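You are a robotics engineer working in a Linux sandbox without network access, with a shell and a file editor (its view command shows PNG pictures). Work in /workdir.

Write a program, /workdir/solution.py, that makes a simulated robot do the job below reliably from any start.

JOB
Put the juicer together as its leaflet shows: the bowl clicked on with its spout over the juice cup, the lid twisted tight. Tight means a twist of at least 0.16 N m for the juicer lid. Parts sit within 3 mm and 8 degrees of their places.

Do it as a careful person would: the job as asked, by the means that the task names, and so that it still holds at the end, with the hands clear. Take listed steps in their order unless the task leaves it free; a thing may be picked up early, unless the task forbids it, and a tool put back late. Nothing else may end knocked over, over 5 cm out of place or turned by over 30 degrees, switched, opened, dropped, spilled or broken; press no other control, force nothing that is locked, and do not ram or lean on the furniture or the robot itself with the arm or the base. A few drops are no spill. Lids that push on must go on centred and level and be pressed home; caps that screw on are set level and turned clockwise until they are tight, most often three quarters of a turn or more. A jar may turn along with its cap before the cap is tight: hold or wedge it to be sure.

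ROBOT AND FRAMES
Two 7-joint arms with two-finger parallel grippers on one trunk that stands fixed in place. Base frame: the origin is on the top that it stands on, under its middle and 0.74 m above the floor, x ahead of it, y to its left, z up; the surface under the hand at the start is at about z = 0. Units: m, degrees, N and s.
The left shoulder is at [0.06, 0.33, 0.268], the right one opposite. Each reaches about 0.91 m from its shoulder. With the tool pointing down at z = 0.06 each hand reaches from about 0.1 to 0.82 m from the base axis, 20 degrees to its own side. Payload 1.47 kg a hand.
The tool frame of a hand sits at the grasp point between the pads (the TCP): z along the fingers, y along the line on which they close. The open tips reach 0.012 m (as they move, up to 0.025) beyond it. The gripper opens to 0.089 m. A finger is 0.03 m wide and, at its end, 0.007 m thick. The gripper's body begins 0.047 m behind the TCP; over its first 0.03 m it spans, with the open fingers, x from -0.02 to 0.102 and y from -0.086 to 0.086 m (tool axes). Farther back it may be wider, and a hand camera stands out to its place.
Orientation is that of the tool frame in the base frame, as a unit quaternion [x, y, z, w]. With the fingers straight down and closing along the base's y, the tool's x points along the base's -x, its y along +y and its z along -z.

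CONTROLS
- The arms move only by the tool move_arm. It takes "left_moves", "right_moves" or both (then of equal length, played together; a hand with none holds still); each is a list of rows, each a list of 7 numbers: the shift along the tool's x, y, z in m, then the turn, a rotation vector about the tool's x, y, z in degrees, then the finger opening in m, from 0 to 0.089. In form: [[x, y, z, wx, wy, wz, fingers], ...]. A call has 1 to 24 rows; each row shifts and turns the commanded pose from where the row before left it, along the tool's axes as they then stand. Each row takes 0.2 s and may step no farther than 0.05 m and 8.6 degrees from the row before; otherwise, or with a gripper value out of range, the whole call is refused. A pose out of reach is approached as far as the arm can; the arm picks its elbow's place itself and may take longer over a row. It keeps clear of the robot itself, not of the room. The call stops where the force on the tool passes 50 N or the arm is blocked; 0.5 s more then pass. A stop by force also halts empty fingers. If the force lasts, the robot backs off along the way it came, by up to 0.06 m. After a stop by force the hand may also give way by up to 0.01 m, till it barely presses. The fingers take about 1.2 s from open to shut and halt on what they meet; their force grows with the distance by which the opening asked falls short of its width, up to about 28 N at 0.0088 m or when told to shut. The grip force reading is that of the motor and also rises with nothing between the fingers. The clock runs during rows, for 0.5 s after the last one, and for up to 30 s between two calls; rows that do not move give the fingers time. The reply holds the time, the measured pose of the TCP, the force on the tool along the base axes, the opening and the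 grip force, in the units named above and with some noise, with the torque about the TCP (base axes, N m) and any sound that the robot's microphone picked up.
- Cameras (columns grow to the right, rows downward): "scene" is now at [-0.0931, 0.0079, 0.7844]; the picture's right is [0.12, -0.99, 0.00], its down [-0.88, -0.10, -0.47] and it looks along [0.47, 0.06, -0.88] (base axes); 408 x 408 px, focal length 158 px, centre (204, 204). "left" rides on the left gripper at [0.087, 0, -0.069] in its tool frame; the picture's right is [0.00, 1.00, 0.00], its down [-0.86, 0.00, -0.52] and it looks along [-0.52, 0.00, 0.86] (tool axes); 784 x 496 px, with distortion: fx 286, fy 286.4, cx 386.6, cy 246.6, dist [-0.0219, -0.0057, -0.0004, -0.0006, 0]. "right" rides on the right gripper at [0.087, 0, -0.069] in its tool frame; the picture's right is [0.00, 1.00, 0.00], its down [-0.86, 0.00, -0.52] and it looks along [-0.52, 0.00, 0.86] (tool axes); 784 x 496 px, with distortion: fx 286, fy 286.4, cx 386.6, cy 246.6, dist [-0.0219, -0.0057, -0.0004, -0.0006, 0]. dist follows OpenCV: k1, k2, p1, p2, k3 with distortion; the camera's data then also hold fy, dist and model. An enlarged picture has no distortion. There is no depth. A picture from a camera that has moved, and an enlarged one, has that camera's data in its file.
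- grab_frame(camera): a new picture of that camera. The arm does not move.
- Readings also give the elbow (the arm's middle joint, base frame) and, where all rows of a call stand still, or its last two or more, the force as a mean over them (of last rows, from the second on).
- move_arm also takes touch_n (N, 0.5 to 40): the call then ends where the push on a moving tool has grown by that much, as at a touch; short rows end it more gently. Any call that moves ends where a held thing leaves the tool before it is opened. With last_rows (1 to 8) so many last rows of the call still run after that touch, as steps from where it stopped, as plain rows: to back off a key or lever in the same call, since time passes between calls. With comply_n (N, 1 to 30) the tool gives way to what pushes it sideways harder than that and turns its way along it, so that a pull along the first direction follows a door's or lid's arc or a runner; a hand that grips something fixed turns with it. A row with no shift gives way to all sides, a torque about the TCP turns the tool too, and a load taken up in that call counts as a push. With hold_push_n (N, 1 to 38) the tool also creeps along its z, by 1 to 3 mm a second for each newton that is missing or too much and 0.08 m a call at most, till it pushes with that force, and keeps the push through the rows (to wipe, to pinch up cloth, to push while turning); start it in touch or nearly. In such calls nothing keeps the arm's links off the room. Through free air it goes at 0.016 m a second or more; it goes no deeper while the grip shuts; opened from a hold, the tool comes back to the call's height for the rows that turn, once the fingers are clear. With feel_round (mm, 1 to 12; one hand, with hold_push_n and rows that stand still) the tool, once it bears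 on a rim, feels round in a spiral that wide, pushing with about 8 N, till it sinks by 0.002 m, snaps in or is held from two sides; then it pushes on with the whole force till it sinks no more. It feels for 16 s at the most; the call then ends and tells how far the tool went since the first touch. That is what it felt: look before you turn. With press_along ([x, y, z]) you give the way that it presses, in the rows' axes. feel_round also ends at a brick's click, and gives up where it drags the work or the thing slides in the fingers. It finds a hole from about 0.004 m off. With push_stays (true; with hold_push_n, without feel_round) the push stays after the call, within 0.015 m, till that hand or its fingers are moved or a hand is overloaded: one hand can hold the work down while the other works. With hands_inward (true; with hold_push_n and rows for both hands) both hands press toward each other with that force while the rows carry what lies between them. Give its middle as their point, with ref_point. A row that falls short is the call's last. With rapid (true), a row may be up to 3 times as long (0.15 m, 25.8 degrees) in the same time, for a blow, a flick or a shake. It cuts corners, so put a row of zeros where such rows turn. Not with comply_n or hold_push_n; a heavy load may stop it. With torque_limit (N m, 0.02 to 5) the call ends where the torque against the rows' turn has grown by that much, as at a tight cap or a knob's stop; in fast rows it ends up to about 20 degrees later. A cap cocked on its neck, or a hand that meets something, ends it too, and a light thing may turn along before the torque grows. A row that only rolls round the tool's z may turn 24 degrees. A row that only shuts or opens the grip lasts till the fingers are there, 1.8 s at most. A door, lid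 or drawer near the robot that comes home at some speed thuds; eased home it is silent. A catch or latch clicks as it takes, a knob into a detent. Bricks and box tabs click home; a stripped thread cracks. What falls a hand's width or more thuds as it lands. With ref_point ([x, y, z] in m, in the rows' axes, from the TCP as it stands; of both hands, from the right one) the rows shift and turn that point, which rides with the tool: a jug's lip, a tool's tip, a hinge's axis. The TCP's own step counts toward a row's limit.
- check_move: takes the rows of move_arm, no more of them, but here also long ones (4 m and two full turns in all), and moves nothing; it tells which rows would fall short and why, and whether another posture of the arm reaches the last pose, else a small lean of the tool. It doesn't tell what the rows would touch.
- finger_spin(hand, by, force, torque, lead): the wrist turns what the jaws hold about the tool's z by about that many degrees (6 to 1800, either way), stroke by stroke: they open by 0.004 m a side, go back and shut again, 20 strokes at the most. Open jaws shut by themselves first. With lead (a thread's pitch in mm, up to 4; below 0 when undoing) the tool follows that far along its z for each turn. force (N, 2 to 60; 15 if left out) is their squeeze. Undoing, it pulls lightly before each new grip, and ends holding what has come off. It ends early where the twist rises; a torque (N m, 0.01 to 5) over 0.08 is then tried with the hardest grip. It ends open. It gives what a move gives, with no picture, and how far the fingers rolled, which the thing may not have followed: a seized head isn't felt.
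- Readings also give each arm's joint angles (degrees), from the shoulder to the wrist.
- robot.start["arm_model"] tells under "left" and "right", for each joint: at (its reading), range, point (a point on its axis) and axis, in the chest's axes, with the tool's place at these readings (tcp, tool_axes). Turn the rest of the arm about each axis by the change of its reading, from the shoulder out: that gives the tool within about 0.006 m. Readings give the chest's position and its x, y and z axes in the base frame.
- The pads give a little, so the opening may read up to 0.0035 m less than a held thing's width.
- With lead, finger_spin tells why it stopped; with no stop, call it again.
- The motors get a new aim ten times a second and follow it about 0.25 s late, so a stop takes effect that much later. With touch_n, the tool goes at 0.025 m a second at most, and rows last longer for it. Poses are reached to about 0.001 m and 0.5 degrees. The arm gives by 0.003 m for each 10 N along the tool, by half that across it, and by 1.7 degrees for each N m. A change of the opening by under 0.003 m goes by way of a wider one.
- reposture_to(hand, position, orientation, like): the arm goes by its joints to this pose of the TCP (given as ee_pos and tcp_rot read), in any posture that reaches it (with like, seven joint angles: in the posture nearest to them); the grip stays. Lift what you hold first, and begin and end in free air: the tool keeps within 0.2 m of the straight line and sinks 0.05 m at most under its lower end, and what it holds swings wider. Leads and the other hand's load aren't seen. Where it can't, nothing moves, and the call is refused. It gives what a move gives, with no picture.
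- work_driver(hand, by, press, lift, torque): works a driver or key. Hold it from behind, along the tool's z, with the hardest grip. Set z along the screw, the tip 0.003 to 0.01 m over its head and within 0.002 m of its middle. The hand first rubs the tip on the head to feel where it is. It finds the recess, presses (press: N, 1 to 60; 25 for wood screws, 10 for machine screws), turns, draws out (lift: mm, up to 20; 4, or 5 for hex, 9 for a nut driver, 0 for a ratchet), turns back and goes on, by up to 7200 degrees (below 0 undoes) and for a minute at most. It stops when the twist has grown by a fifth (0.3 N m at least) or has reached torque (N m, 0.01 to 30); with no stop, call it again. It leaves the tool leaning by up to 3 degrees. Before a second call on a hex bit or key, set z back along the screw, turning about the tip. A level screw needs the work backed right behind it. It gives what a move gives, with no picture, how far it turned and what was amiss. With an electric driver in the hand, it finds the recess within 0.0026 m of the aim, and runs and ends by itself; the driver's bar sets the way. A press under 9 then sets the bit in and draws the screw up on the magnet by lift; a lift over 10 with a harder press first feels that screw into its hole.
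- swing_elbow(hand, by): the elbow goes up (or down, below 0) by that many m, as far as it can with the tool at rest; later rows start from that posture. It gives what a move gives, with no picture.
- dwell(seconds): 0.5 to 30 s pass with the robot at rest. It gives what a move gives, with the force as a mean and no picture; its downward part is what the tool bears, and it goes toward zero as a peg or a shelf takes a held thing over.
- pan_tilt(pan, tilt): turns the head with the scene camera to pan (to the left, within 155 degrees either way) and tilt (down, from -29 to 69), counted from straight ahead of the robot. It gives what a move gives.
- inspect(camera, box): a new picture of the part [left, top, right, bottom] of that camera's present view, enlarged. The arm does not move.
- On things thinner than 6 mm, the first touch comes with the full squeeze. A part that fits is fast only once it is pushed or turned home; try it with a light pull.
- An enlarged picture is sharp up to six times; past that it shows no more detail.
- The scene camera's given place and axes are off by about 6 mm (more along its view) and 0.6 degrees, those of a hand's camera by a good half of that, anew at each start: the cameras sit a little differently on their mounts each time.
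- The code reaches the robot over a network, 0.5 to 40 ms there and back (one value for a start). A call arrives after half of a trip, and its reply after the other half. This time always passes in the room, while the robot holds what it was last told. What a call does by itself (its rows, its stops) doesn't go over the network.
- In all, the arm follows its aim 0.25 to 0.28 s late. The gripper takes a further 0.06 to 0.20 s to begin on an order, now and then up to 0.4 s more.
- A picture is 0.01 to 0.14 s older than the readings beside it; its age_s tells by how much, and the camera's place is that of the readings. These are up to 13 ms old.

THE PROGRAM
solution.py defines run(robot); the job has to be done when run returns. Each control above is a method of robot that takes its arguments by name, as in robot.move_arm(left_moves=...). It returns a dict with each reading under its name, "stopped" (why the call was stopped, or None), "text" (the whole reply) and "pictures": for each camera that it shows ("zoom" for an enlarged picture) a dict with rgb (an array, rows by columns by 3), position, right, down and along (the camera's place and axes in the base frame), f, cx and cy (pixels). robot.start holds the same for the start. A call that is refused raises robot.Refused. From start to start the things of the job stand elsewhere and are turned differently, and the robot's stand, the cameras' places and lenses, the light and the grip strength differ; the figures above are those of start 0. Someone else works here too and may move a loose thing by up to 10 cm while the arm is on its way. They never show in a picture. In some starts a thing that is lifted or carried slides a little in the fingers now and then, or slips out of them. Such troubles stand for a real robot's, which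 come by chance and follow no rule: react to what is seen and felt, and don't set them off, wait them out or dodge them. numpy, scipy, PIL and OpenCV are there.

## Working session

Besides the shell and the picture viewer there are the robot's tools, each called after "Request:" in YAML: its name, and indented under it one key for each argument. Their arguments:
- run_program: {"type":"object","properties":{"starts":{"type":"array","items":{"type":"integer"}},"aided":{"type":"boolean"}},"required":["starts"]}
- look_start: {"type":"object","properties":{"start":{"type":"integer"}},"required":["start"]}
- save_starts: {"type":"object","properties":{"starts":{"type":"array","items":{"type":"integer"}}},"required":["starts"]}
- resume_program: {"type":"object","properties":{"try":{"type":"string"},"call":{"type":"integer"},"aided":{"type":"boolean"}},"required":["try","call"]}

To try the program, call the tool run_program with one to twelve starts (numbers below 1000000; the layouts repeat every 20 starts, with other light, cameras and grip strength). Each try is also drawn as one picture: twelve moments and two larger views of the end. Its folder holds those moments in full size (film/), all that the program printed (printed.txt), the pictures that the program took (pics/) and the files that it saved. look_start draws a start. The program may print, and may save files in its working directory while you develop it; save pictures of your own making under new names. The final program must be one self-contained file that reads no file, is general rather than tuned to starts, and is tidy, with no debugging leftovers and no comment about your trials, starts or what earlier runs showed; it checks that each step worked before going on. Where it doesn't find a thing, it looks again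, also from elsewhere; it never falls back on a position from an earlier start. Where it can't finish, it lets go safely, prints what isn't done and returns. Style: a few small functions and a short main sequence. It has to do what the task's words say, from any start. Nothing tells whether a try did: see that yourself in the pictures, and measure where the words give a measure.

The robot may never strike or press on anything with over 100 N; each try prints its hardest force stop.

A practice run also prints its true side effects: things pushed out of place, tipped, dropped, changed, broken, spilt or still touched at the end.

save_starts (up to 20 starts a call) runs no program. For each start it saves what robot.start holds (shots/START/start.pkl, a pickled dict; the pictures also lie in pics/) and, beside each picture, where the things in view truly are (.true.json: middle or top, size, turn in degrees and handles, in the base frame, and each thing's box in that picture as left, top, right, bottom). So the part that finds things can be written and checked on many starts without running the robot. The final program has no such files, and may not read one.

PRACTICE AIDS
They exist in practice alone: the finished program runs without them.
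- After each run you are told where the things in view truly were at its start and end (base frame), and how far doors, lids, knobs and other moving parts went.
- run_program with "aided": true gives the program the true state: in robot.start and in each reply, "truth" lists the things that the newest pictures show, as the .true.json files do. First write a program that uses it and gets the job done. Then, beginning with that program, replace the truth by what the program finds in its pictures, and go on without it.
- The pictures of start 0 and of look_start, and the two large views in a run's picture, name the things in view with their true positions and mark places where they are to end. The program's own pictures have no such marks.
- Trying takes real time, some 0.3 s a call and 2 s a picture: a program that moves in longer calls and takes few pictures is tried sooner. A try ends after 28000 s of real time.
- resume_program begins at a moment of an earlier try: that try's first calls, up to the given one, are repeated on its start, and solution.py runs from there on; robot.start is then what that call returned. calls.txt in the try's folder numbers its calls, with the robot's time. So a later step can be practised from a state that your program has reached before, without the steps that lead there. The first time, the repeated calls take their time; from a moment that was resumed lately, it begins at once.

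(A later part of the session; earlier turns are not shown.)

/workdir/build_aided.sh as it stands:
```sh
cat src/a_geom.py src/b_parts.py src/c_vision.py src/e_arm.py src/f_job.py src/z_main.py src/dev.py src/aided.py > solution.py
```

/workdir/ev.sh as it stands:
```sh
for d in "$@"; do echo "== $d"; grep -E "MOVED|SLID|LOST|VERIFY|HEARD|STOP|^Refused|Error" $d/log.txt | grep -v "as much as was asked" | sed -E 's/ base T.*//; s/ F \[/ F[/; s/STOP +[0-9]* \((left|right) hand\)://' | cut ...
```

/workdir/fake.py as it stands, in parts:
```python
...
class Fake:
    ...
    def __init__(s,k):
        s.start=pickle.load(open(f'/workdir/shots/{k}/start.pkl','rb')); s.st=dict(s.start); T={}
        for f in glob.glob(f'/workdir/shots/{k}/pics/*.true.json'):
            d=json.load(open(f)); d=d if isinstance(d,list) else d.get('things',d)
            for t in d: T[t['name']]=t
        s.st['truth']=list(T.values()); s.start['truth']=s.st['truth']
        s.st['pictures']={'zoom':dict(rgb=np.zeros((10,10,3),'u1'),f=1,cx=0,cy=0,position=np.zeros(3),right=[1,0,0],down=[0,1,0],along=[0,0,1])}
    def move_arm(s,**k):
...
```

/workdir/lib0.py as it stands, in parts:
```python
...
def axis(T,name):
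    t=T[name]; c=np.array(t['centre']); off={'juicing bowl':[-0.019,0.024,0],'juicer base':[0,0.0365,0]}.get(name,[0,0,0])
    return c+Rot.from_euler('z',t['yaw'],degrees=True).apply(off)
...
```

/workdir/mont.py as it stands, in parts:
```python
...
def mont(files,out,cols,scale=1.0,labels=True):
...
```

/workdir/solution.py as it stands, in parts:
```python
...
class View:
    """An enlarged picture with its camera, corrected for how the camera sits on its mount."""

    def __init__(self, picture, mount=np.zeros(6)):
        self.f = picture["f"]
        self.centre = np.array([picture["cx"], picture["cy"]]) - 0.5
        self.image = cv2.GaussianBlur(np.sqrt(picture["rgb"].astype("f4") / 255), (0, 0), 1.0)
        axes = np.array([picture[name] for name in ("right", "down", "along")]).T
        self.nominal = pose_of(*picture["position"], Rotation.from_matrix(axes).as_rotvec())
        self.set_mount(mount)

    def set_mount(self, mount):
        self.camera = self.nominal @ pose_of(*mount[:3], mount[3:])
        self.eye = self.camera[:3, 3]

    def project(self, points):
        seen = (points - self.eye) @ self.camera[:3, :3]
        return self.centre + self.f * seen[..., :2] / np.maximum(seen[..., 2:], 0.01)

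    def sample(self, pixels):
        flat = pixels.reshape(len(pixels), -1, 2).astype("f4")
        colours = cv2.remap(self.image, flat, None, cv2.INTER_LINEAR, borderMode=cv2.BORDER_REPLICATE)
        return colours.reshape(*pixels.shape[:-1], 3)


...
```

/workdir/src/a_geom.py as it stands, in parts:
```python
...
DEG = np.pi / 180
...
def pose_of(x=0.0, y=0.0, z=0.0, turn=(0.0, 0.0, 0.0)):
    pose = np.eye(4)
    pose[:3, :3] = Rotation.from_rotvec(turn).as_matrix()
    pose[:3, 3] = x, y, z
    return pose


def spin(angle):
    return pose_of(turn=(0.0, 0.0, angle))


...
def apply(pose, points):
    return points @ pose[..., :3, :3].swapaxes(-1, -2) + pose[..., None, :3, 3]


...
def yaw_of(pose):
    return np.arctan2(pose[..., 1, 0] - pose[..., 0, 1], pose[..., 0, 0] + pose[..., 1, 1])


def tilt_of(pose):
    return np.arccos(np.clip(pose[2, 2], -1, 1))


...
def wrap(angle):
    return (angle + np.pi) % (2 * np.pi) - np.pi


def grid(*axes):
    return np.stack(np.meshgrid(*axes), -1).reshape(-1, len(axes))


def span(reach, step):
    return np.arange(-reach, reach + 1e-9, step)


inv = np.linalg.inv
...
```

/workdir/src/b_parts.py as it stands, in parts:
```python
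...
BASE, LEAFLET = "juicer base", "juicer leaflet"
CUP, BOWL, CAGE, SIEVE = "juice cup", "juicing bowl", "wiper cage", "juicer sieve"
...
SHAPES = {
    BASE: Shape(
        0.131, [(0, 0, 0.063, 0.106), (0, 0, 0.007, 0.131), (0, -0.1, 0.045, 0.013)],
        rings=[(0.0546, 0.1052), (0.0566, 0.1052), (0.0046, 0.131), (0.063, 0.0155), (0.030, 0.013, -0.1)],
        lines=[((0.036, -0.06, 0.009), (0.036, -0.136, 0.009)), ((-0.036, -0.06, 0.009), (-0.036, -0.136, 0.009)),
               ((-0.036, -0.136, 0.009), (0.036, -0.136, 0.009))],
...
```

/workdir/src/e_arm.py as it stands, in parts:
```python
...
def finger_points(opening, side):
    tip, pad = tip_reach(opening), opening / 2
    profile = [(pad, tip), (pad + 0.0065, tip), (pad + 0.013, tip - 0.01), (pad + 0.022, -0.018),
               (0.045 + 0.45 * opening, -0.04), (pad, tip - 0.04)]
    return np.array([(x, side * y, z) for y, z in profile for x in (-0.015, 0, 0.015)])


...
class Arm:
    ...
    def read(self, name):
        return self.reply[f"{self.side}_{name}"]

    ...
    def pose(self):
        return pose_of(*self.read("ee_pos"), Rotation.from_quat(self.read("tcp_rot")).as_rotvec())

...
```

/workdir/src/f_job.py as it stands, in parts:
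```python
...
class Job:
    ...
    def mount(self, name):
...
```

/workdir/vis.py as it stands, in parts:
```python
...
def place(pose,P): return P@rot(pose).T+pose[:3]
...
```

```bash
cd /workdir; N=16 bash ev.sh runs/015_*
```

```text
== runs/015_start2
  VERIFY juice cup (368.3 258.6 9.0 y123 t0.0) T(367.0 258.0 9 y136 t0)
  VERIFY juicing bowl (283.9 204.5 100.0 y124 t0.0) T(283.9 204.5 100 y124 t0)
  VERIFY wiper cage (283.9 204.5 104.0 y124 t0.0) T(284.0 204.0 104 y-92 t0)
  VERIFY juicer sieve (283.9 204.5 104.0 y124 t0.0) T(277.0 209.0 101 y-41 t11)
  VERIFY auger (283.9 204.5 104.0 y124 t0.0) T(284.0 205.0 104 y59 t0)
  VERIFY juicer lid (283.9 204.5 173.0 y124 t0.0) T(284.0 204.0 173 y-57 t0)
  VERIFY pusher (283.9 204.5 187.0 y124 t0.0) T(285.0 205.0 187 y79 t0)
== runs/015_start3
  VERIFY juice cup (264.2 224.6 9.0 y-153 t0.0) T(264.0 225.0 9 y123 t0)
  VERIFY juicing bowl (308.4 134.9 101.0 y-152 t0.0) T(308.4 134.9 101 y-152 t0)
  VERIFY wiper cage (308.4 134.9 105.0 y-152 t0.0) T(309.0 134.0 104 y-157 t0)
  INHAND juicer sieve (307.3 134.8 206.6 y-152 t0.1) T(306.0 135.0 204 y-152 t1) d [-1.3  0.2 -2.6] SLID
  VERIFY juicer sieve (308.4 134.9 105.0 y-152 t0.0) T(302.0 140.0 99 y-152 t11)
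  VERIFY auger (308.4 134.9 105.0 y-152 t0.0) T(308.0 135.0 104 y113 t0)
188 225s l lower>travel (378.2 332.6 112.9 y132 t0.3) F[-0.3, 0.6, -0.5] Tz 0.01 w0.1 J 28 -21 -30 156 -15 44 -37 Ez0.56  the held thing left the tool; the commanded pose is now the measured
  LOST juicer lid T(404.0 377.0 2 y-53 t4) from (445.0 399.0 4.0 y-92 t0.0)
  INHAND juicer lid (310.2 135.3 205.3 y118 t0.0) T(310.0 133.0 206 y115 t3) d [-0.2 -2.3  0.7] SLID
  INHAND juicer lid (308.1 134.1 193.8 y118 t0.0) T(308.0 135.0 194 y114 t3) d [-0.1  0.9  0.2] SLID
  INHAND juicer lid (308.2 136.0 186.1 y118 t0.5) T(309.0 137.0 186 y115 t3) d [ 0.8  1.  -0.1] SLID
221 258s l tighten (309.3 136.4 235.3 y-104 t0.4) F[-2.6, 2.1, 5.2] Tz 0.06 w45.3 J 13 -34 21 144 13 68 102 Ez0.54  HEARD snap
  VERIFY juicer lid (308.4 134.9 174.0 y-152 t0.0) T(309.0 135.0 173 y-66 t0)
  VERIFY pusher (308.4 134.9 188.0 y-152 t0.0) T(308.0 135.0 187 y93 t0)
== runs/015_start4
  OTHER MOVED juicer base (342.4 208.2 0.0 y-104 t0.0) T(271.6 235.8 0 y-103 t0)
134 124s l park>travel (178.4 263.4 117.1 y-142 t1.1) F[0.7, -0.5, 0.0] Tz -0.01 w53.7 J 74 -106 -47 180 -48 106 112 Ez0.22  the arm was blocked (forearm on something outside); the commanded
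== runs/015_start5
  VERIFY juice cup (236.9 231.8 9.0 y-116 t0.0) T(237.0 232.0 9 y54 t0)
  INHAND juicing bowl (327.1 188.8 150.7 y-116 t0.6) T(324.5 189.8 151 y-119 t2) d [-2.6  1.   0.3] SLID
  VERIFY juicing bowl (325.7 188.8 101.0 y-121 t0.0) T(325.7 188.8 101 y-121 t0)
  VERIFY wiper cage (325.7 188.8 105.0 y-121 t0.0) T(327.0 188.0 104 y-88 t0)
  VERIFY juicer sieve (325.7 188.8 105.0 y-121 t0.0) T(334.0 185.0 99 y11 t10)
  VERIFY auger (325.7 188.8 105.0 y-121 t0.0) T(326.0 188.0 104 y-64 t0)
221 254s l tighten (326.2 188.4 236.2 y100 t0.2) F[1.6, -6.4, 4.1] Tz 0.23 w45.7 J 48 -36 -17 146 -11 69 -42 Ez0.53  HEARD snap
  VERIFY juicer lid (325.7 188.8 174.0 y-121 t0.0) T(326.0 188.0 173 y122 t0)
  VERIFY pusher (325.7 188.8 188.0 y-121 t0.0) T(326.0 188.0 187 y34 t0)
== runs/015_start6
  VERIFY juice cup (193.9 54.8 9.0 y-118 t0.0) T(194.0 55.0 9 y-26 t0)
  INHAND juicing bowl (282.5 8.1 151.2 y-118 t0.3) T(279.5 8.8 150 y-119 t0) d [-3.   0.7 -1.2] SLID
  VERIFY juicing bowl (281.6 7.3 100.0 y-120 t0.0) T(281.6 7.3 100 y-120 t0)
  VERIFY wiper cage (281.6 7.3 104.0 y-120 t0.0) T(282.0 7.0 104 y-169 t0)
  VERIFY juicer sieve (281.6 7.3 104.0 y-120 t0.0) T(280.0 9.0 104 y-21 t0)
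  VERIFY auger (281.6 7.3 104.0 y-120 t0.0) T(282.0 7.0 104 y-45 t0)
  VERIFY juicer lid (281.6 7.3 173.0 y-120 t0.0) T(282.0 7.0 173 y131 t0)
228 260s l lower>travel (376.6 198.4 106.7 y128 t0.1) F[0.5, 0.0, -0.2] Tz -0.02 w0.1 J 18 -13 4 153 2 40 -31 Ez0.56  the held thing left the tool; the commanded pose is now the measured one
  LOST pusher T(364.0 249.0 -13 y-2 t85) from (563.0 466.0 0.0 y-20 t0.0)
== runs/015_start7
  VERIFY juice cup (238.9 65.3 9.0 y49 t0.0) T(240.0 65.0 9 y-125 t0)
  INHAND juicing bowl (165.7 129.4 151.8 y49 t0.6) T(180.4 112.6 114 y35 t36) d [ 14.6 -16.8 -37.8] SLID
  INHAND juicing bowl (160.9 132.3 139.8 y49 t0.5) T(164.2 128.1 142 y36 t47) d [ 3.4 -4.2  2.2] SLID
  INHAND juicing bowl (163.9 131.1 150.2 y49 t0.0) T(163.1 131.6 150 y37 t48) d [-0.8  0.5 -0.2] SLID
  INHAND juicing bowl (163.7 131.2 139.8 y49 t0.1) T(163.2 132.1 140 y36 t47) d [-0.5  0.9  0.2] SLID
  INHAND juicing bowl (162.4 131.1 151.3 y49 t0.1) T(162.1 131.6 151 y37 t47) d [-0.3  0.6 -0.3] SLID
  INHAND juicing bowl (162.3 131.8 139.7 y49 t0.0) T(161.1 132.6 140 y37 t47) d [-1.2  0.8  0.3] SLID
  INHAND juicing bowl (163.5 130.7 152.2 y49 t0.1) T(163.2 132.1 152 y36 t47) d [-0.3  1.4 -0.2] SLID
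  INHAND juicing bowl (164.3 129.8 139.4 y49 t0.2) T(163.2 131.1 139 y36 t47) d [-1.1  1.3 -0.4] SLID
  INHAND juicing bowl (163.9 131.0 151.5 y49 t0.1) T(164.2 131.1 152 y36 t47) d [0.3 0.1 0.5] SLID
  INHAND juicing bowl (162.7 131.0 140.0 y49 t0.3) T(163.2 131.1 140 y36 t47) d [ 0.5  0.1 -0. ] SLID
== runs/015_start8
  INHAND juice cup (258.1 32.0 31.2 y65 t0.1) T(261.0 40.0 17 y73 t3) d [  2.9   8.  -14.2] SLID
  INHAND juice cup (259.6 33.2 21.6 y65 t0.2) T(260.0 34.0 22 y73 t3) d [0.4 0.8 0.4] SLID
  INHAND juice cup (259.6 33.2 16.8 y65 t0.1) T(260.0 34.0 17 y73 t3) d [0.4 0.8 0.2] SLID
  VERIFY juice cup (259.6 33.0 9.0 y-35 t0.0) T(259.0 34.0 9 y71 t0)
  VERIFY juicing bowl (316.8 113.8 100.0 y-34 t0.0) T(316.8 113.8 100 y-34 t0)
  VERIFY wiper cage (316.8 113.8 104.0 y-34 t0.0) T(318.0 115.0 104 y-149 t0)
  VERIFY juicer sieve (316.8 113.8 104.0 y-34 t0.0) T(307.0 116.0 97 y-131 t13)
  INHAND auger (317.0 112.9 204.2 y51 t0.1) T(318.0 113.0 200 y51 t0) d [ 1.   0.1 -4.2] SLID
  VERIFY auger (316.8 113.8 104.0 y-34 t0.0) T(317.0 115.0 104 y50 t0)
  VERIFY juicer lid (316.8 113.8 173.0 y-34 t0.0) T(317.0 115.0 173 y127 t0)
  VERIFY pusher (316.8 113.8 187.0 y-34 t0.0) T(317.0 113.0 187 y-169 t0)
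== runs/015_start9
  INHAND juice cup (347.0 197.7 31.9 y-76 t0.2) T(347.0 198.0 29 y-78 t0) d [-0.   0.3 -2.9] SLID
  VERIFY juice cup (344.7 198.1 9.0 y134 t0.0) T(345.0 199.0 9 y-78 t0)
  VERIFY juicing bowl (272.5 129.3 100.0 y135 t0.0) T(272.5 129.3 100 y135 t0)
  LOCATE wiper cage T(414.0 502.0 4 y-89 t0) MOVED 67
  VERIFY wiper cage (272.5 129.3 104.0 y135 t0.0) T(272.0 128.0 104 y-135 t0)
144 173s r lower>travel (358.5 -181.2 113.0 y-155 t0.3) F[0.1, 0.4, 0.6] Tz -0.03 w0.0 J 21 -16 5 154 2 41 0 Ez0.57  the held thing left the tool; the commanded pose is now the measured one 
  LOST juicer sieve T(396.0 -297.0 4 y-60 t0) from (413.0 -362.0 4.0 y-70 t0.0)
  VERIFY juicer sieve (272.5 129.3 104.0 y135 t0.0) T(265.0 129.0 101 y4 t9)
189 222s r lower>travel (340.1 12.5 163.4 y-106 t0.6) F[0.1, 0.0, 1.7] Tz 0.01 w0.0 J 37 -1 14 129 0 51 -24 Ez0.56  the held thing left the tool; the commanded pose is now the measured one 
  LOST auger T(370.0 -68.0 0 y-90 t0) from (280.0 -352.0 4.0 y-79 t0.0)
  VERIFY auger (272.5 129.3 104.0 y135 t0.0) T(273.0 129.0 104 y-114 t0)
  VERIFY juicer lid (272.5 129.3 173.0 y135 t0.0) T(273.0 129.0 173 y-64 t0)
  VERIFY pusher (272.5 129.3 187.0 y135 t0.0) T(272.0 130.0 187 y75 t0)
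```

```bash
cd /workdir && sh() { sed -E 's/ base T.*//; s/ Tz [-0-9.]*//; s/STOP +[0-9]* \((left|right) hand\)://; s/ J [-0-9 ]*Ez[.0-9]*//; s/the force on the tool changed by.*now l[a-z]*/touch/' | cut -c1-150; }; grep -B8 -m1 "INHAND juicing bowl" runs/015_start7/log.txt | sh; for s in 2 3 5 6 8 9; do grep -B5 "VERIFY juicing bowl" runs/015_start$s/log.txt | head -2 | tail -1| sh; done;  grep -A14 -m1 "MOVED" runs/015_start4/log.txt | sh; for s in 3 6 9; do grep -B3 "thing left" runs/015_start$s/log.txt | sh; done; grep -B6 "MOVED" runs/015_start9/log.txt | sh
```

```text
67 91s r pick (368.4 -253.9 89.0 y105 t0.3) F [0.4, 0.5, 0.5] w30.0  
68 92s r pick>settle (367.5 -254.7 88.8 y105 t0.3) F [0.8, 1.1, -0.1] w30.0  
69 93s r pick>settle (366.4 -253.9 89.2 y105 t0.5) F [-0.2, 0.6, 0.7] w30.0  
70 93s r pick>settle (367.4 -255.1 88.2 y106 t0.3) F [0.2, 0.0, -0.3] w30.0  
71 95s r pick>fingers (367.3 -255.1 88.0 y106 t0.2) F [-0.3, -0.4, -0.6] w4.8  
72 96s r pick>rise (366.6 -255.1 108.7 y106 t0.5) F [0.3, 0.0, -1.3] w4.8  
73 101s r lower>travel (203.4 -17.5 176.9 y-103 t0.7) F [-0.6, -0.4, -1.4] w5.1  
74 104s r lower>travel (130.2 91.3 235.7 y-41 t0.8) F [1.4, -3.6, 1.7] w4.5  
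  INHAND juicing bowl (165.7 129.4 151.8 y49 t0.6) T(180.4 112.6 114 y35 t36) d [ 14.6 -16.8 -37.8] SLID
90 114s r lower (235.0 210.0 184.9 y-97 t0.2) F [0.2, 3.3, -2.2] w5.3  touch HEARD snap
86 107s r lower (355.3 115.8 186.6 y-113 t0.1) F [-0.2, -0.5, 2.1] w4.9  
84 106s r lower (299.5 229.7 181.6 y-146 t0.3) F [-1.8, -2.8, 0.6] w4.9  
83 104s r lower (249.8 45.1 185.1 y-139 t0.3) F [-6.2, -4.9, 0.9] w4.7  touch HEARD snap
80 108s r lower (282.2 150.1 184.7 y-135 t0.3) F [2.7, -2.8, -1.1] w5.1  touch HEARD snap
89 114s r lower (285.8 176.1 185.2 y164 t0.3) F [0.3, 3.7, -1.9] w4.8  touch HEARD snap
  OTHER MOVED juicer base (342.4 208.2 0.0 y-104 t0.0) T(271.6 235.8 0 y-103 t0)
37 54s l pick (353.1 389.5 102.3 y-167 t0.1) F [-0.3, -0.4, 0.3] w78.0  
38 56s l pick (353.6 388.8 71.4 y-167 t0.2) F [0.3, 1.1, 0.8] w78.0  
39 57s l pick>settle (352.8 387.6 70.4 y-167 t0.3) F [-0.6, -0.3, -0.6] w78.0  
40 58s l pick>settle (352.7 388.7 70.6 y-167 t0.5) F [0.1, -0.7, -0.5] w78.0  
41 58s l pick>settle (352.7 388.8 69.3 y-167 t0.2) F [-0.3, 0.7, 0.6] w78.0  
42 60s l pick>fingers (353.3 388.8 69.5 y-167 t0.2) F [0.0, 0.4, 0.5] w54.0  
43 61s l pick>rise (353.5 390.5 89.5 y-167 t0.2) F [0.1, -0.3, -1.1] w54.0  
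44 65s l lower>travel (183.2 273.8 188.3 y-140 t0.1) F [-0.2, -0.1, -0.5] w53.7  
45 66s l lower>travel>lift_elbow (183.4 274.0 188.4 y-140 t0.3) F [0.5, -0.1, -0.3] w53.7  
46 67s l lower>travel (177.8 259.3 117.8 y-143 t0.3) F [-0.7, 0.5, -0.7] w53.7  
  INHAND juice cup (177.4 259.5 52.3 y-103 t0.1) T(177.0 259.0 52 y-98 t0) d [-0.4 -0.5 -0.3] 
48 68s l lower>settle (177.6 259.5 117.9 y-143 t0.3) F [0.0, 0.0, -0.7] w53.7  
49 69s l lower>settle (177.6 259.5 117.9 y-143 t0.3) F [0.7, -1.2, -1.2] w53.7  
50 69s l lower>settle (177.6 259.5 117.9 y-143 t0.3) F [-1.0, 0.3, 0.1] w53.7  
185 219s l pick>settle (444.1 398.3 66.2 y68 t0.2) F [0.4, -0.7, -0.8] w71.8  
186 221s l pick>fingers (444.1 398.3 66.6 y68 t0.2) F [-0.3, -0.1, 0.0] w45.8  
187 222s l pick>rise (443.8 397.7 88.1 y68 t0.2) F [1.7, -1.5, -0.3] w45.7  
188 225s l lower>travel (378.2 332.6 112.9 y132 t0.3) F [-0.3, 0.6, -0.5] w0.1  the held thing left the tool; the commanded pose is now the measured o
225 254s l pick>settle (562.6 466.4 84.7 y120 t0.3) F [0.4, 0.5, 0.4] w71.7  
226 256s l pick>fingers (562.7 466.5 84.8 y120 t0.3) F [-0.1, 0.9, 0.1] w48.7  
227 256s l pick>rise (563.2 466.8 104.7 y120 t0.3) F [0.6, 0.7, 0.0] w48.7  
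228 260s l lower>travel (376.6 198.4 106.7 y128 t0.1) F [0.5, 0.0, -0.2] w0.1  the held thing left the tool; the commanded pose is now the measured on
141 168s r pick>settle (413.1 -319.6 93.9 y180 t0.2) F [0.3, -0.6, -0.3] w29.9  
142 170s r pick>fingers (413.1 -319.6 93.9 y180 t0.2) F [-0.4, 0.2, -0.2] w6.0  
143 171s r pick>rise (411.9 -319.3 113.7 y180 t0.2) F [-0.1, -0.2, -0.4] w6.0  
144 173s r lower>travel (358.5 -181.2 113.0 y-155 t0.3) F [0.1, 0.4, 0.6] w0.0  the held thing left the tool; the commanded pose is now the measured o
--
186 216s r pick>settle (280.0 -351.5 96.3 y-89 t0.3) F [-0.3, 0.1, 0.0] w39.6  
187 217s r pick>fingers (280.3 -351.5 95.7 y-89 t0.4) F [-0.3, 0.7, -0.1] w17.5  
188 218s r pick>rise (280.3 -350.9 116.3 y-89 t0.5) F [0.0, -1.4, -1.3] w17.5  
189 222s r lower>travel (340.1 12.5 163.4 y-106 t0.6) F [0.1, 0.0, 1.7] w0.0  the held thing left the tool; the commanded pose is now the measured one
100 128s l pick>settle (491.5 484.8 90.8 y-160 t0.1) F [0.2, -0.5, 0.0] w30.1  
101 129s l pick>fingers (491.5 484.8 90.7 y-160 t0.1) F [-0.6, -0.4, 1.1] w0.0  
102 130s l pick>fingers (491.5 484.8 90.7 y-160 t0.1) F [-0.2, -0.7, 0.5] w30.1  
103 131s l pick (489.8 484.2 148.8 y-160 t0.1) F [0.0, 0.0, 0.3] w30.1  
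104 132s l pick>travel (490.7 485.8 155.9 y-160 t0.1) F [0.7, -0.6, -0.2] w30.1  
105 133s l pick>travel (490.9 484.1 154.8 y-160 t0.1) F [-0.7, -0.7, -0.4] w30.1  
  LOCATE wiper cage T(414.0 502.0 4 y-89 t0) MOVED 67
```

```bash
cd /workdir && cat > data.py <<'EOF'
import pickle,cv2,glob,numpy as np
def load(run):
    M=pickle.load(open(f'{run}/meta.pkl','rb'))
    files=sorted(glob.glob(f'{run}/pics/*_zoom.png'))
    assert len(files)==len(M),(run,len(files),len(M))
    for m,f in zip(M,files): m['file']=f
    return M
def pic(m):
    return dict(m['pic'],rgb=cv2.imread(m['file'])[...,::-1])
EOF
python - <<'EOF'
from data import *; from mont import mont
M=load('runs/015_start7'); F=[m['file'] for m in M if m['name']=='juicing bowl'][:3]
M=load('runs/015_start6'); F+=[m['file'] for m in M if 'lost' in m['name']]
M=load('runs/015_start8'); F+=[m['file'] for m in M if m['name'] in('juicer sieve',)][1::3]+[m['file'] for m in M if m['name'] in('juice cup',)][1:2]
mont(F,'v/a.png',3,0.65)
EOF
```

```text
(no output)
```

View /workdir/v/a.png

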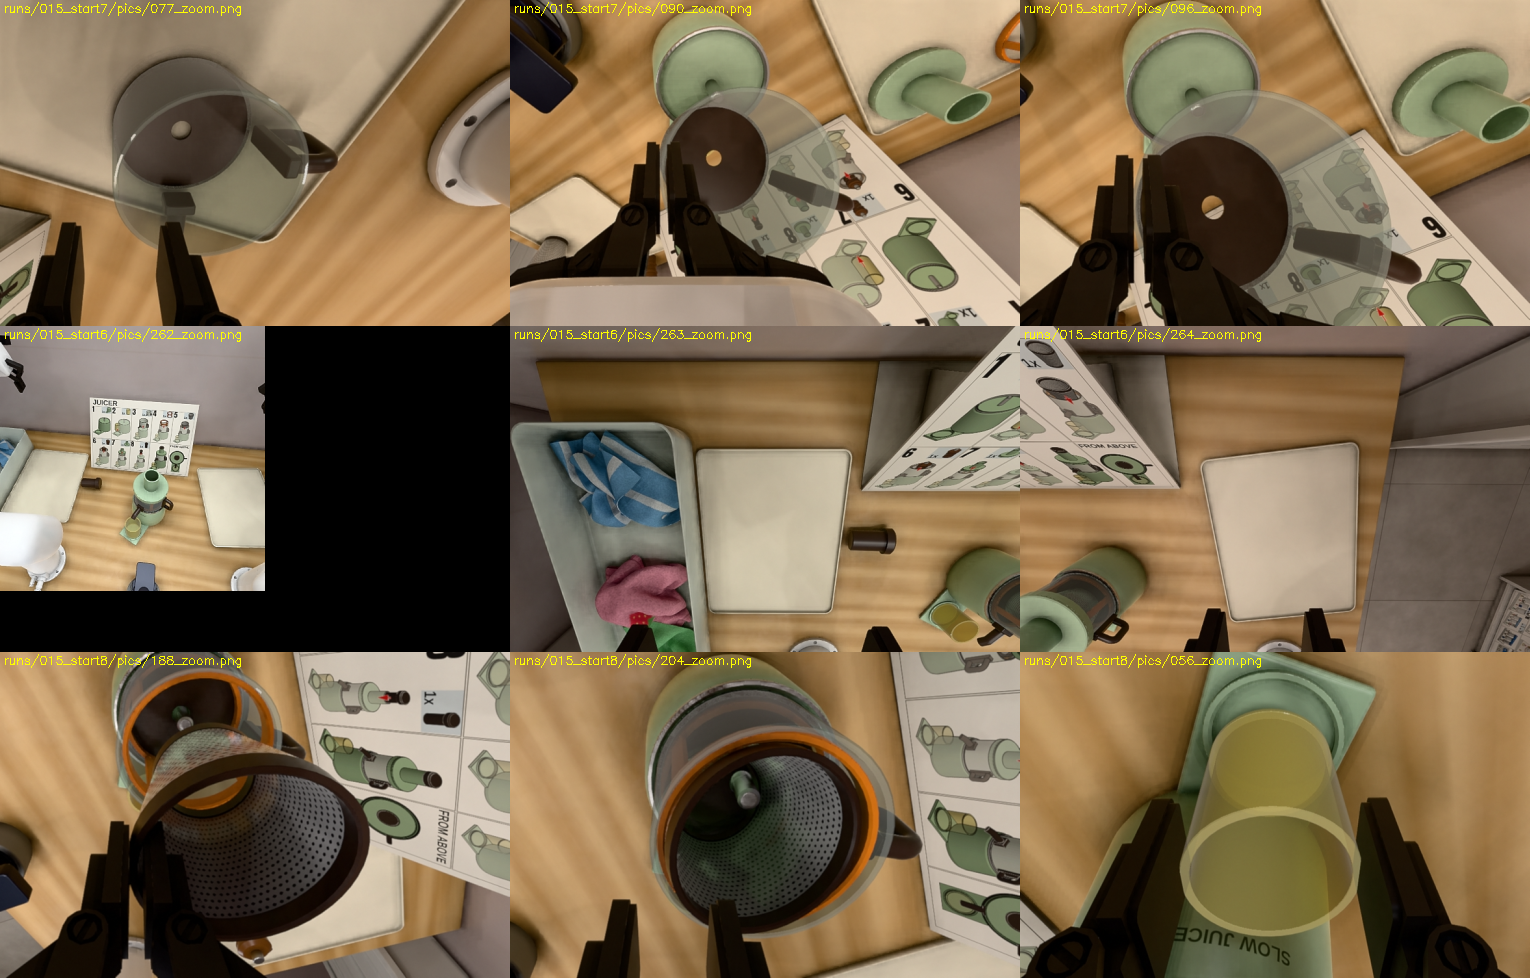

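```bash
cd /workdir && sh() { sed -E 's/ base T.*//; s/ Tz [-0-9.]*//; s/STOP +[0-9]* \((left|right) hand\)://; s/ J [-0-9 ]*Ez[.0-9]*//; s/the force on the tool changed by.*now l[a-z]*/touch/' | cut -c1-150; }; for s in 3 5 8; do grep -B9 "VERIFY juicing bowl" runs/015_start$s/log.txt | sh; done; grep -h "w[0-9.]* J" runs/015_start*/log.txt | grep "HEARD" | grep -v snap | sed 's/.*HEARD//' | sort | uniq -c
```

```text
  INHAND juicing bowl (310.0 134.6 139.6 y-153 t0.2) T(310.4 133.9 141 y-152 t0) d [ 0.4 -0.6  1.4] 
82 102s r lower>settle (355.3 116.3 226.9 y-113 t0.4) F [0.1, -0.3, -2.0] w4.9  
83 104s r lower (354.6 117.0 194.3 y-113 t0.4) F [0.5, -0.1, -2.4] w4.9  
  INHAND juicing bowl (308.6 135.7 108.0 y-153 t0.2) T(308.6 136.4 106 y-151 t1) d [-0.   0.7 -2. ] 
85 105s r lower>settle (355.4 115.6 196.4 y-113 t0.4) F [-1.4, 0.1, -1.2] w4.9  
86 107s r lower (355.3 115.8 186.6 y-113 t0.1) F [-0.2, -0.5, 2.1] w4.9  
87 108s r release>fingers (355.2 115.7 186.8 y-113 t0.2) F [0.8, 0.0, 0.0] w10.9  
88 109s r release>fingers (355.2 115.7 186.8 y-113 t0.1) F [0.7, 0.4, -0.5] w22.0  
89 110s r release (353.9 114.7 249.6 y-113 t0.2) F [-0.5, -0.1, 0.4] w22.0  
  VERIFY juicing bowl (308.4 134.9 101.0 y-152 t0.0) T(308.4 134.9 101 y-152 t0)
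79 102s r lower>settle (299.5 229.1 222.6 y-146 t0.3) F [-0.1, 0.2, -2.5] w4.9  
80 103s r lower (300.7 228.6 190.9 y-146 t0.8) F [0.2, -0.7, -1.6] w4.9  
  INHAND juicing bowl (326.5 187.2 107.2 y-116 t0.5) T(327.5 187.8 108 y-119 t1) d [1.  0.6 0.8] 
82 104s r lower>settle (300.2 228.8 190.8 y-146 t0.2) F [-0.8, -2.1, -2.3] w4.9  
83 105s r lower>settle (300.1 229.2 191.6 y-146 t0.3) F [-1.1, -2.4, -2.9] w4.9  
84 106s r lower (299.5 229.7 181.6 y-146 t0.3) F [-1.8, -2.8, 0.6] w4.9  
85 108s r release>fingers (299.8 230.3 179.5 y-146 t0.5) F [0.7, 0.4, -0.1] w11.1  
86 108s r release>fingers (299.8 230.3 179.6 y-146 t0.5) F [-0.3, -0.5, -0.8] w22.1  
87 110s r release (299.1 230.8 245.0 y-146 t0.6) F [-0.5, -0.2, -0.7] w22.1  
  VERIFY juicing bowl (325.7 188.8 101.0 y-121 t0.0) T(325.7 188.8 101 y-121 t0)
  INHAND juicing bowl (315.9 114.1 137.8 y-35 t0.5) T(315.3 114.9 137 y-35 t1) d [-0.5  0.8 -0.8] 
76 104s r lower (281.9 151.1 192.7 y-135 t0.3) F [0.2, 0.0, -1.8] w5.1  
  INHAND juicing bowl (317.8 114.6 107.9 y-35 t0.1) T(316.8 114.8 108 y-34 t0) d [-1.   0.3  0.1] 
78 105s r lower>settle (281.9 151.6 193.3 y-135 t0.5) F [0.0, -0.5, -1.7] w5.1  
79 106s r lower>settle (281.3 151.1 192.8 y-135 t0.7) F [1.5, -1.1, -1.8] w5.1  
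80 108s r lower (282.2 150.1 184.7 y-135 t0.3) F [2.7, -2.8, -1.1] w5.1  touch HEARD snap
81 108s r release>fingers (280.8 151.9 185.0 y-135 t0.5) F [-0.4, 0.9, 0.0] w10.6  
82 110s r release>fingers (280.9 152.0 184.9 y-135 t0.3) F [-0.6, -0.1, 0.0] w21.9  
83 111s r release (281.5 151.4 250.4 y-135 t0.2) F [-0.2, -0.2, -0.6] w21.9  
  VERIFY juicing bowl (316.8 113.8 100.0 y-34 t0.0) T(316.8 113.8 100 y-34 t0)
      3  pop
```

```bash
cd /workdir && grep -h "pop" runs/015_start*/log.txt | cut -c1-100; cd src && cat > c_vision.py <<'EOF'
# ---------------------------------------------------------------- pictures

class View:
    """An enlarged picture with its camera, corrected for how the camera sits on its mount."""

    def __init__(self, picture, mount=np.zeros(6)):
        self.f = picture["f"]
        self.centre = np.array([picture["cx"], picture["cy"]]) - 0.5
        self.image = cv2.GaussianBlur(np.sqrt(picture["rgb"].astype("f4") / 255), (0, 0), 1.0)
        self.open = np.ones(self.image.shape[:2], "u1")
        axes = np.array([picture[name] for name in ("right", "down", "along")]).T
        self.nominal = pose_of(*picture["position"], Rotation.from_matrix(axes).as_rotvec())
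        self.set_mount(mount)

    def set_mount(self, mount):
        self.camera = self.nominal @ pose_of(*mount[:3], mount[3:])
        self.eye = self.camera[:3, 3]

    def project(self, points):
        seen = (points - self.eye) @ self.camera[:3, :3]
        return self.centre + self.f * seen[..., :2] / np.maximum(seen[..., 2:], 0.01)

    def scale(self, points):
        """The length that one pixel covers at these points."""
        return (points - self.eye) @ self.camera[:3, 2] / self.f

    def cover(self, points):
        """Marks what lies within the outline of these points as hidden."""
        hull = cv2.convexHull(np.clip(self.project(points), -1e4, 1e4).astype("i4"))
        cv2.fillConvexPoly(self.open, hull, 0)

    def cells(self, pixels):
        """The rows and columns of the pixels, and whether they are in sight."""
        columns, rows = np.moveaxis(np.clip(pixels + 0.5, 0, np.array(self.open.shape[::-1]) - 1).astype(int), -1, 0)
        inside = (columns > 2) & (rows > 2) & (columns < self.open.shape[1] - 3) & (rows < self.open.shape[0] - 3)
        return rows, columns, inside & (self.open[rows, columns] > 0)

    def sample(self, pixels):
        return cv2.remap(self.image, pixels.astype("f4"), None, cv2.INTER_LINEAR, borderMode=cv2.BORDER_REPLICATE)


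def ring_points(spacing, radius, z, y=0.0):
    """Points along a level circle, each followed by its tangent."""
    angles = np.linspace(0, 2 * np.pi, max(12, int(2 * np.pi * radius / spacing)), endpoint=False)
    c, s = np.cos(angles), np.sin(angles)
    return np.c_[radius * c, y + radius * s, z + 0 * c, -s, c, 0 * c]


def line_points(spacing, start, end):
    """Points along a straight edge, each followed by its tangent."""
    along = np.subtract(end, start)
    length = np.linalg.norm(along)
    t = np.linspace(0.08, 0.92, max(2, int(length / spacing)))[:, None]
    return np.c_[start + t * along, 0 * t + along / length]


def flank_lines(eye, low_radius, low, high_radius, high):
    """The two edges that a round wall shows to the eye."""
    ratio = (low_radius + (high_radius - low_radius) * (eye[2] - low) / (high - low)) / np.hypot(*eye[:2])
    if abs(ratio) > 0.9:
        return []
    angles = np.arctan2(eye[1], eye[0]) + np.array([1, -1]) * np.arccos(ratio)
    return [((low_radius * c, low_radius * s, low), (high_radius * c, high_radius * s, high))
            for c, s in zip(np.cos(angles), np.sin(angles))]


def hidden(points, eye, cores):
    """Which points a part's own cylinders (radius, bottom, top) hide from the eye; all in the part's frame."""
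    cores = np.reshape(cores, (-1, 3))
    points, rays = points[:, None], (eye - points)[:, None]
    ends = np.sort(np.clip((cores[:, 1:] - points[..., 2:]) / (rays[..., 2:] + 1e-9), 0, 1), -1)
    nearest = np.clip(-(points * rays)[..., :2].sum(-1) / (rays[..., :2] ** 2).sum(-1), ends[..., 0], ends[..., 1])
    distance = np.linalg.norm(points[..., :2] + nearest[..., None] * rays[..., :2], axis=-1)
    return ((distance < cores[:, 0] - 0.0005) & (ends[..., 1] > ends[..., 0] + 1e-3)).any(1)


def outline(shape, eye, spacing):
    """The edge points of a shape, with their tangents, that can be seen from the eye."""
    lines = [*shape.lines, *(line for flank in shape.flanks for line in flank_lines(eye, *flank))]
    edges = np.vstack([ring_points(spacing, *ring) for ring in shape.rings] + [line_points(spacing, *line) for line in lines])
    return edges[~hidden(edges[:, :3], eye, shape.cores)]


def match(view, shape, pose, reach, floor):
    """Pairs the shape's edge points above the floor with edges of the picture within reach of them."""
    edges = outline(shape, apply(inv(pose), view.eye[None])[0], 0.003)
    points = apply(pose, edges[:, :3])
    pixels = view.project(points)
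    keep = view.cells(pixels)[2] & (points[:, 2] > floor)
    if keep.sum() < 10:
        return np.zeros((0, 9))
    edges, points, pixels = edges[keep], points[keep], pixels[keep]
    normals = (view.project(points + 1e-4 * edges[:, 3:] @ pose[:3, :3].T) - pixels)[:, ::-1] * [1, -1]
    normals /= np.linalg.norm(normals, axis=1, keepdims=True)
    scale = view.scale(points)
    width = max(2.0, reach / np.median(scale))
    offsets = span(np.ceil(width) + 1, 0.5)
    profiles = view.sample(pixels[:, None] + offsets[:, None] * normals[:, None])
    slopes = np.linalg.norm(profiles[:, 2:] - profiles[:, :-2], axis=-1)
    before, here, after, offsets = slopes[:, :-2], slopes[:, 1:-1], slopes[:, 2:], offsets[2:-2]
    peaks = here * (here >= after) * (here > before) * np.exp(-(offsets / width) ** 2)
    best = np.arange(len(peaks)), peaks.argmax(1)
    shift = offsets[best[1]] + 0.25 * (before - after)[best] / np.minimum((before - 2 * here + after)[best], -1e-9)
    shift = np.where(peaks[best] > 0.004, shift, 1e3)
    return np.c_[edges[:, :3], pixels + shift[:, None] * normals, normals * scale[:, None], here[best], scale]


def nudged(pose, change, pivot):
    """The pose shifted by change[:3] and turned by change[3:6] about a point this far up its axis."""
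    centre = pose_of(*(pose[:3, 3] + pivot * pose[:3, 2]))
    return centre @ pose_of(*change[:3], change[3:6]) @ inv(centre) @ pose


def misfits(view, pose, pairs):
    return ((view.project(apply(pose, pairs[:, :3])) - pairs[:, 3:5]) * pairs[:, 5:7]).sum(1)


def descend(residuals, x, spread, scale):
    """A few robust Gauss-Newton steps; spread is how far from zero each unknown is expected to be."""
    for _ in range(4):
        now = residuals(x)
        slopes = np.transpose([(residuals(x + step) - now) / 1e-6 for step in 1e-6 * np.eye(len(x))])
        weighted = slopes.T / (1 + (now / scale) ** 2) / 0.001 ** 2
        x = x - np.linalg.solve(weighted @ slopes + np.diag(spread ** -2.0), weighted @ now + x / spread ** 2)
    return x


def fit(shape, views, pose, spread, reach=0.002, floor=-1.0):
    """Refines a pose by the edges in the views; also gives the share of the edges that were found in place."""
    change, spread = np.zeros(6), np.array(spread, float)
    for reach in (reach, reach, 0.6 * reach, 0.0008):
        pairs = [match(view, shape, nudged(pose, change, shape.height), reach, floor) for view in views]

        def residuals(x):
            moved = nudged(pose, x, shape.height)
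            return np.concatenate([misfits(view, moved, some) for view, some in zip(views, pairs)])

        change = descend(residuals, change, spread, 0.3 * reach)
    errors = abs(residuals(change))
    return nudged(pose, change, shape.height), (errors < 0.0005).sum() / (len(errors) + 10)


def calibrate(views, poses):
    """Finds the camera's mount and the base's pose from views of the base, in each of which it was found."""
    shape, start = SHAPES[BASE], upright(poses[0])
    spread = np.array([0.02, 0.02, 1e-6, 1e-6, 1e-6, 0.1] + [0.004] * 3 + [0.4 * DEG] * 3)
    x = np.zeros(12)
    for scale in (0.004, 0.0005, 0.0003, 0.0003):
        pairs = [match(view, shape, pose, 0.001, -1.0) for view, pose in zip(views, poses)]

        def residuals(x):
            for view in views:
                view.set_mount(x[6:])
            return np.concatenate([misfits(view, nudged(start, x, 0), some) for view, some in zip(views, pairs)])

        x = descend(residuals, x, spread, scale)
        poses = [nudged(start, x, 0)] * len(views)
    return x[6:], poses[0], np.mean(abs(residuals(x)) < 0.0005)


EOF
python - <<'EOF'
p='a_geom.py'; s=open(p).read()
s=s.replace('''def tilt_of(''','''def upright(pose):
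    """The same place and heading, standing straight on the table."""
    return pose_of(*pose[:2, 3]) @ spin(yaw_of(pose))


def tilt_of(''')
open(p,'w').write(s)
EOF
cd ..; cat > lib.sh <<'EOF'
cat src/a_geom.py src/b_parts.py src/c_vision.py src/d_find.py src/e_arm.py > core.py
EOF
touch src/d_find.py; bash lib.sh
cat >> data.py <<'EOF'
from core import *
np.set_printoptions(precision=4,suppress=True,linewidth=200)
def tpose(t):
    a = np.radians(t['yaw']); off = {BOWL: [-0.0185, 0.0235], BASE: [0, 0.0365]}.get(t['name'], [0, 0])
    return pose_of(*t['centre'][:2], t['foot_top_z'][0]) @ spin(a) @ pose_of(*off)
def tool(m): return pose_of(*m['tcp'],Rotation.from_quat(m['rot']).as_rotvec())
def view(m,mount=np.zeros(6)):
    v=View(pic(m),mount)
    if 'tcp' in m:
        for s in(1,-1): v.cover(apply(tool(m),finger_points(m['w'],s)))
    return v
def draw(v,shape,pose,img=None,col=(0,255,255)):
    if img is None:
        img=(v.image**2*255).astype('u1')[...,::-1].copy(); img[v.open==0]=img[v.open==0]//2+[60,0,0]
    E=outline(shape,apply(inv(pose),v.eye[None])[0],0.003)
    for u in v.project(apply(pose,E[:,:3])): cv2.circle(img,tuple(np.round(np.clip(u,-999,1999)).astype(int).tolist()),1,col,-1)
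    return img
def fmt(T): return '(%.1f %.1f %.1f y%.1f t%.1f)' % (*T[:3, 3] * 1000, yaw_of(T) / DEG, tilt_of(T) / DEG)
EOF
cat > t2.py <<'EOF'
from data import *
import time
def align(v,shape,pose):
    E=outline(shape,apply(inv(pose),v.eye[None])[0],0.006); P=apply(pose,E[:,:3]); uv=v.project(P)
    n=(v.project(P+1e-4*E[:,3:]@pose[:3,:3].T)-uv)[:,::-1]*[1,-1]; n/=np.linalg.norm(n,axis=1,keepdims=True)
    sh=grid(span(.009,.001),span(.009,.001),span(.006,.002)); q=v.project(P+sh[:,None])
    g=np.sqrt(np.minimum(np.linalg.norm(v.sample(q+n)-v.sample(q-n),axis=-1),0.1)).mean(1)
    return pose_of(*sh[g.argmax()])@pose
C={}
for run in ['runs/012_start1']+sorted(glob.glob('runs/015*')):
    M=load(run)
    for h in('left','right'):
        ms=[m for m in M if m['name']==BASE and m['cam']==h]; T=tpose(ms[-1]['truth'][BASE])
        V=[view(m) for m in ms]; t=time.time()
        P=[fit(SHAPES[BASE],[v],align(v,SHAPES[BASE],T),[.01,.01,.01,.01,.01,.03]) for v in V]
        mt,p,q=calibrate(V,[p for p,_ in P]); C[run,h]=mt,p
        print(run[-7:],h[0],(mt[:3]*1000).round(1),(mt[3:]/DEG).round(2),((p-T)[:2,3]*1000).round(1),'yaw %.1f'%(wrap(yaw_of(p)-yaw_of(T))/DEG),'q %.2f'%q,np.round([q for _,q in P],2),'%.1fs'%(time.time()-t))
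pickle.dump(C,open('cal.pkl','wb'))
EOF
python t2.py
```

```text
220 258s l lower (308.6 136.9 235.6 y-92 t0.4) F [0.2, 0.5, -1.3] Tz 0.04 w45.3 J 10 -34 24 144 14 6
206 239s l lower (325.7 188.7 240.0 y-81 t0.3) F [0.3, -1.0, -1.9] Tz 0.03 w45.7 J 12 -36 14 146 9 6
281 308s l lower (316.6 113.4 272.4 y141 t0.5) F [-0.4, 1.1, 0.6] Tz -0.02 w49.1 J 22 -29 14 136 8 7
_start1 l [ 2.1 -1.3  0.7] [0.04 0.26 0.11] [-0.5  1. ] yaw 0.2 q 0.78 [0.75 0.64 0.93 0.92] 0.6s
_start1 r [ 3.  -4.3  5.6] [-0.27  0.17 -0.37] [-0.6  2. ] yaw 0.4 q 0.84 [0.89 0.94 0.86 0.87] 0.5s
_start2 l [-1.8  3.1 -1.7] [-0.01 -0.26 -0.02] [-0.2 -0. ] yaw -0.5 q 0.79 [0.53 0.85 0.79 0.78] 0.5s
_start2 r [-3.1 -1.4 -4.2] [ 0.06 -0.06 -0.08] [-0.9  0.1] yaw 0.4 q 0.78 [0.86 0.67 0.87 0.82] 0.5s
_start3 l [-1.4 -1.2  4.3] [-0.05 -0.21  0.35] [-0.3 -0.3] yaw -0.7 q 0.85 [0.61 0.91 0.85 0.88] 0.4s
_start3 r [-0.8  1.   0.9] [ 0.1  -0.05 -0.29] [0.5 0.1] yaw -0.5 q 0.78 [0.83 0.83 0.75 0.74] 0.5s
_start4 l [1.2 3.8 4.8] [ 0.15 -0.4   0.09] [ 0.4 -0.4] yaw -0.5 q 0.75 [0.81 0.88 0.88 0.9 ] 0.5s
_start4 r [-4.7 -1.3 -1.9] [-1.18  1.25 -1.27] [ 0.2 -3.1] yaw 2.1 q 0.52 [0.19 0.86 0.94 0.94] 0.4s
_start5 l [1.9 1.4 3.8] [-0.32  0.07 -0.22] [-0.1  0.2] yaw 0.2 q 0.79 [0.8  0.85 0.83 0.9 ] 0.4s
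_start5 r [ 2.6 -1.3 -2.5] [-0.19  0.16 -0.16] [-0.6 -0.7] yaw 0.1 q 0.69 [0.62 0.88 0.82 0.73] 0.4s
_start6 l [-0.7 -2.1 -1.8] [ 0.13 -0.1  -0.57] [-0.1 -0.7] yaw -0.3 q 0.80 [0.8  0.91 0.87 0.86] 0.4s
_start6 r [ 1.7 -2.7  6.5] [-0.15 -0.04  0.14] [-0.3  0.2] yaw -0.7 q 0.80 [0.9  0.9  0.81 0.76] 0.5s
_start7 l [-1.6 -0.4 -3.8] [ 0.19  0.05 -0.22] [-0.  -0.1] yaw 0.6 q 0.80 [0.84 0.8  0.78 0.86] 0.5s
_start7 r [-2.3 -0.8 -6.4] [-0.16 -0.    0.3 ] [ 0.5 -0.5] yaw 0.5 q 0.81 [0.77 0.88 0.83 0.85] 0.4s
_start8 l [4.3 1.1 6.1] [-0.08  0.02  0.5 ] [0.3 0.5] yaw -0.5 q 0.78 [0.74 0.63 0.9  0.9 ] 0.5s
_start8 r [ 0.1  2.  -4.7] [-0.06 -0.52 -0.17] [-0.2  1.1] yaw -0.1 q 0.82 [0.87 0.9  0.85 0.85] 0.4s
_start9 l [-0.4  2.2  3.1] [-0.23 -0.13 -0.02] [-0.3 -0.4] yaw -0.1 q 0.76 [0.64 0.84 0.83 0.84] 0.4s
_start9 r [-0.7 -0.5 -6.1] [ 0.05  0.34 -0.38] [-0.6 -0.7] yaw 0.7 q 0.59 [0.88 0.66 0.7  0.61] 0.4s
```

```bash
cd /workdir && for d in runs/012_start1 runs/013_start[2367] runs/015_start[235689]; do echo $d $(grep "HEARD" $d/log.txt | sed -E 's/^([0-9]+) [0-9]+s . ([a-z>_]*) \([^ ]* [^ ]* ([^ ]*) .*HEARD/\1:\2:z\3/'); done; sh() { sed -E 's/ base T.*//; s/STOP +[0-9]* \((left|right) hand\)://; s/ J [-0-9 ]*Ez[.0-9]*//; s/the force on the tool changed by.*now l[a-z]*/touch/' | cut -c1-150; };  grep -B3 -A3 pop runs/015_start3/log.txt | sh; grep -B3 -A1 pop runs/015_start8/log.txt | sh; grep tighten runs/015_start8/log.txt | tail -3 | sh
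```

```text
runs/012_start1 105:lower>line:z185.4 snap
runs/013_start2 123:lower>line:z185.2 snap
runs/013_start3 114:lower>line:z185.0 snap
runs/013_start6 112:lower>line:z185.7 snap
runs/013_start7 98:lower>travel:z244.2 thud 127:lower>line:z183.6 snap
runs/015_start2 90:lower:z184.9 snap
runs/015_start3 116:lower:z210.7 snap 220:lower:z235.6 pop 221:tighten:z235.3 snap
runs/015_start5 116:lower:z210.2 snap 206:lower:z240.0 pop 221:tighten:z236.2 snap
runs/015_start6 83:lower:z185.1 snap
runs/015_start8 80:lower:z184.7 snap 281:lower:z272.4 pop
runs/015_start9 89:lower:z185.2 snap
217 254s l lower>settle (309.3 136.0 249.1 y-92 t0.5) F [0.6, -1.0, -1.1] Tz 0.0 w45.3  
218 255s l lower>settle (308.3 136.8 247.6 y-92 t0.5) F [0.4, 0.4, -0.5] Tz 0.03 w45.3  
219 256s l lower>settle (308.3 136.8 248.1 y-92 t0.5) F [0.1, 0.1, -1.7] Tz 0.01 w45.3  
220 258s l lower (308.6 136.9 235.6 y-92 t0.4) F [0.2, 0.5, -1.3] Tz 0.04 w45.3  touch HEARD pop
221 258s l tighten (309.3 136.4 235.3 y-104 t0.4) F [-2.6, 2.1, 5.2] Tz 0.06 w45.3  HEARD snap
222 259s l tighten (309.5 136.3 235.1 y-116 t0.4) F [-0.7, 1.3, 3.9] Tz 0.03 w45.3  
223 260s l tighten (309.8 136.1 234.8 y-128 t0.4) F [-2.1, 1.5, 5.8] Tz 0.0 w45.3  
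278 305s l lower>settle (316.4 114.6 279.5 y141 t0.3) F [1.5, 1.9, 0.4] Tz 0.03 w49.1  
279 306s l lower>settle (316.4 114.7 279.4 y141 t0.3) F [1.9, 2.2, 1.2] Tz 0.0 w49.1  
280 306s l lower>settle (316.7 114.5 279.3 y141 t0.3) F [0.8, 4.0, 0.3] Tz 0.01 w49.1  
281 308s l lower (316.6 113.4 272.4 y141 t0.5) F [-0.4, 1.1, 0.6] Tz -0.02 w49.1  touch HEARD pop
282 310s l release>fingers (315.9 111.3 272.5 y141 t0.5) F [0.2, -0.3, -0.1] Tz 0.01 w54.3  
247 271s l tighten (316.6 116.1 236.9 y111 t0.2) F [2.1, 3.1, 2.2] Tz 0.05 w46.5  
248 272s l tighten (316.8 116.2 236.3 y99 t0.3) F [0.5, 4.5, 4.6] Tz 0.23 w46.5  
249 273s l tighten (317.1 116.0 236.0 y87 t0.3) F [1.9, 3.8, 4.4] Tz 0.33 w46.5  
```

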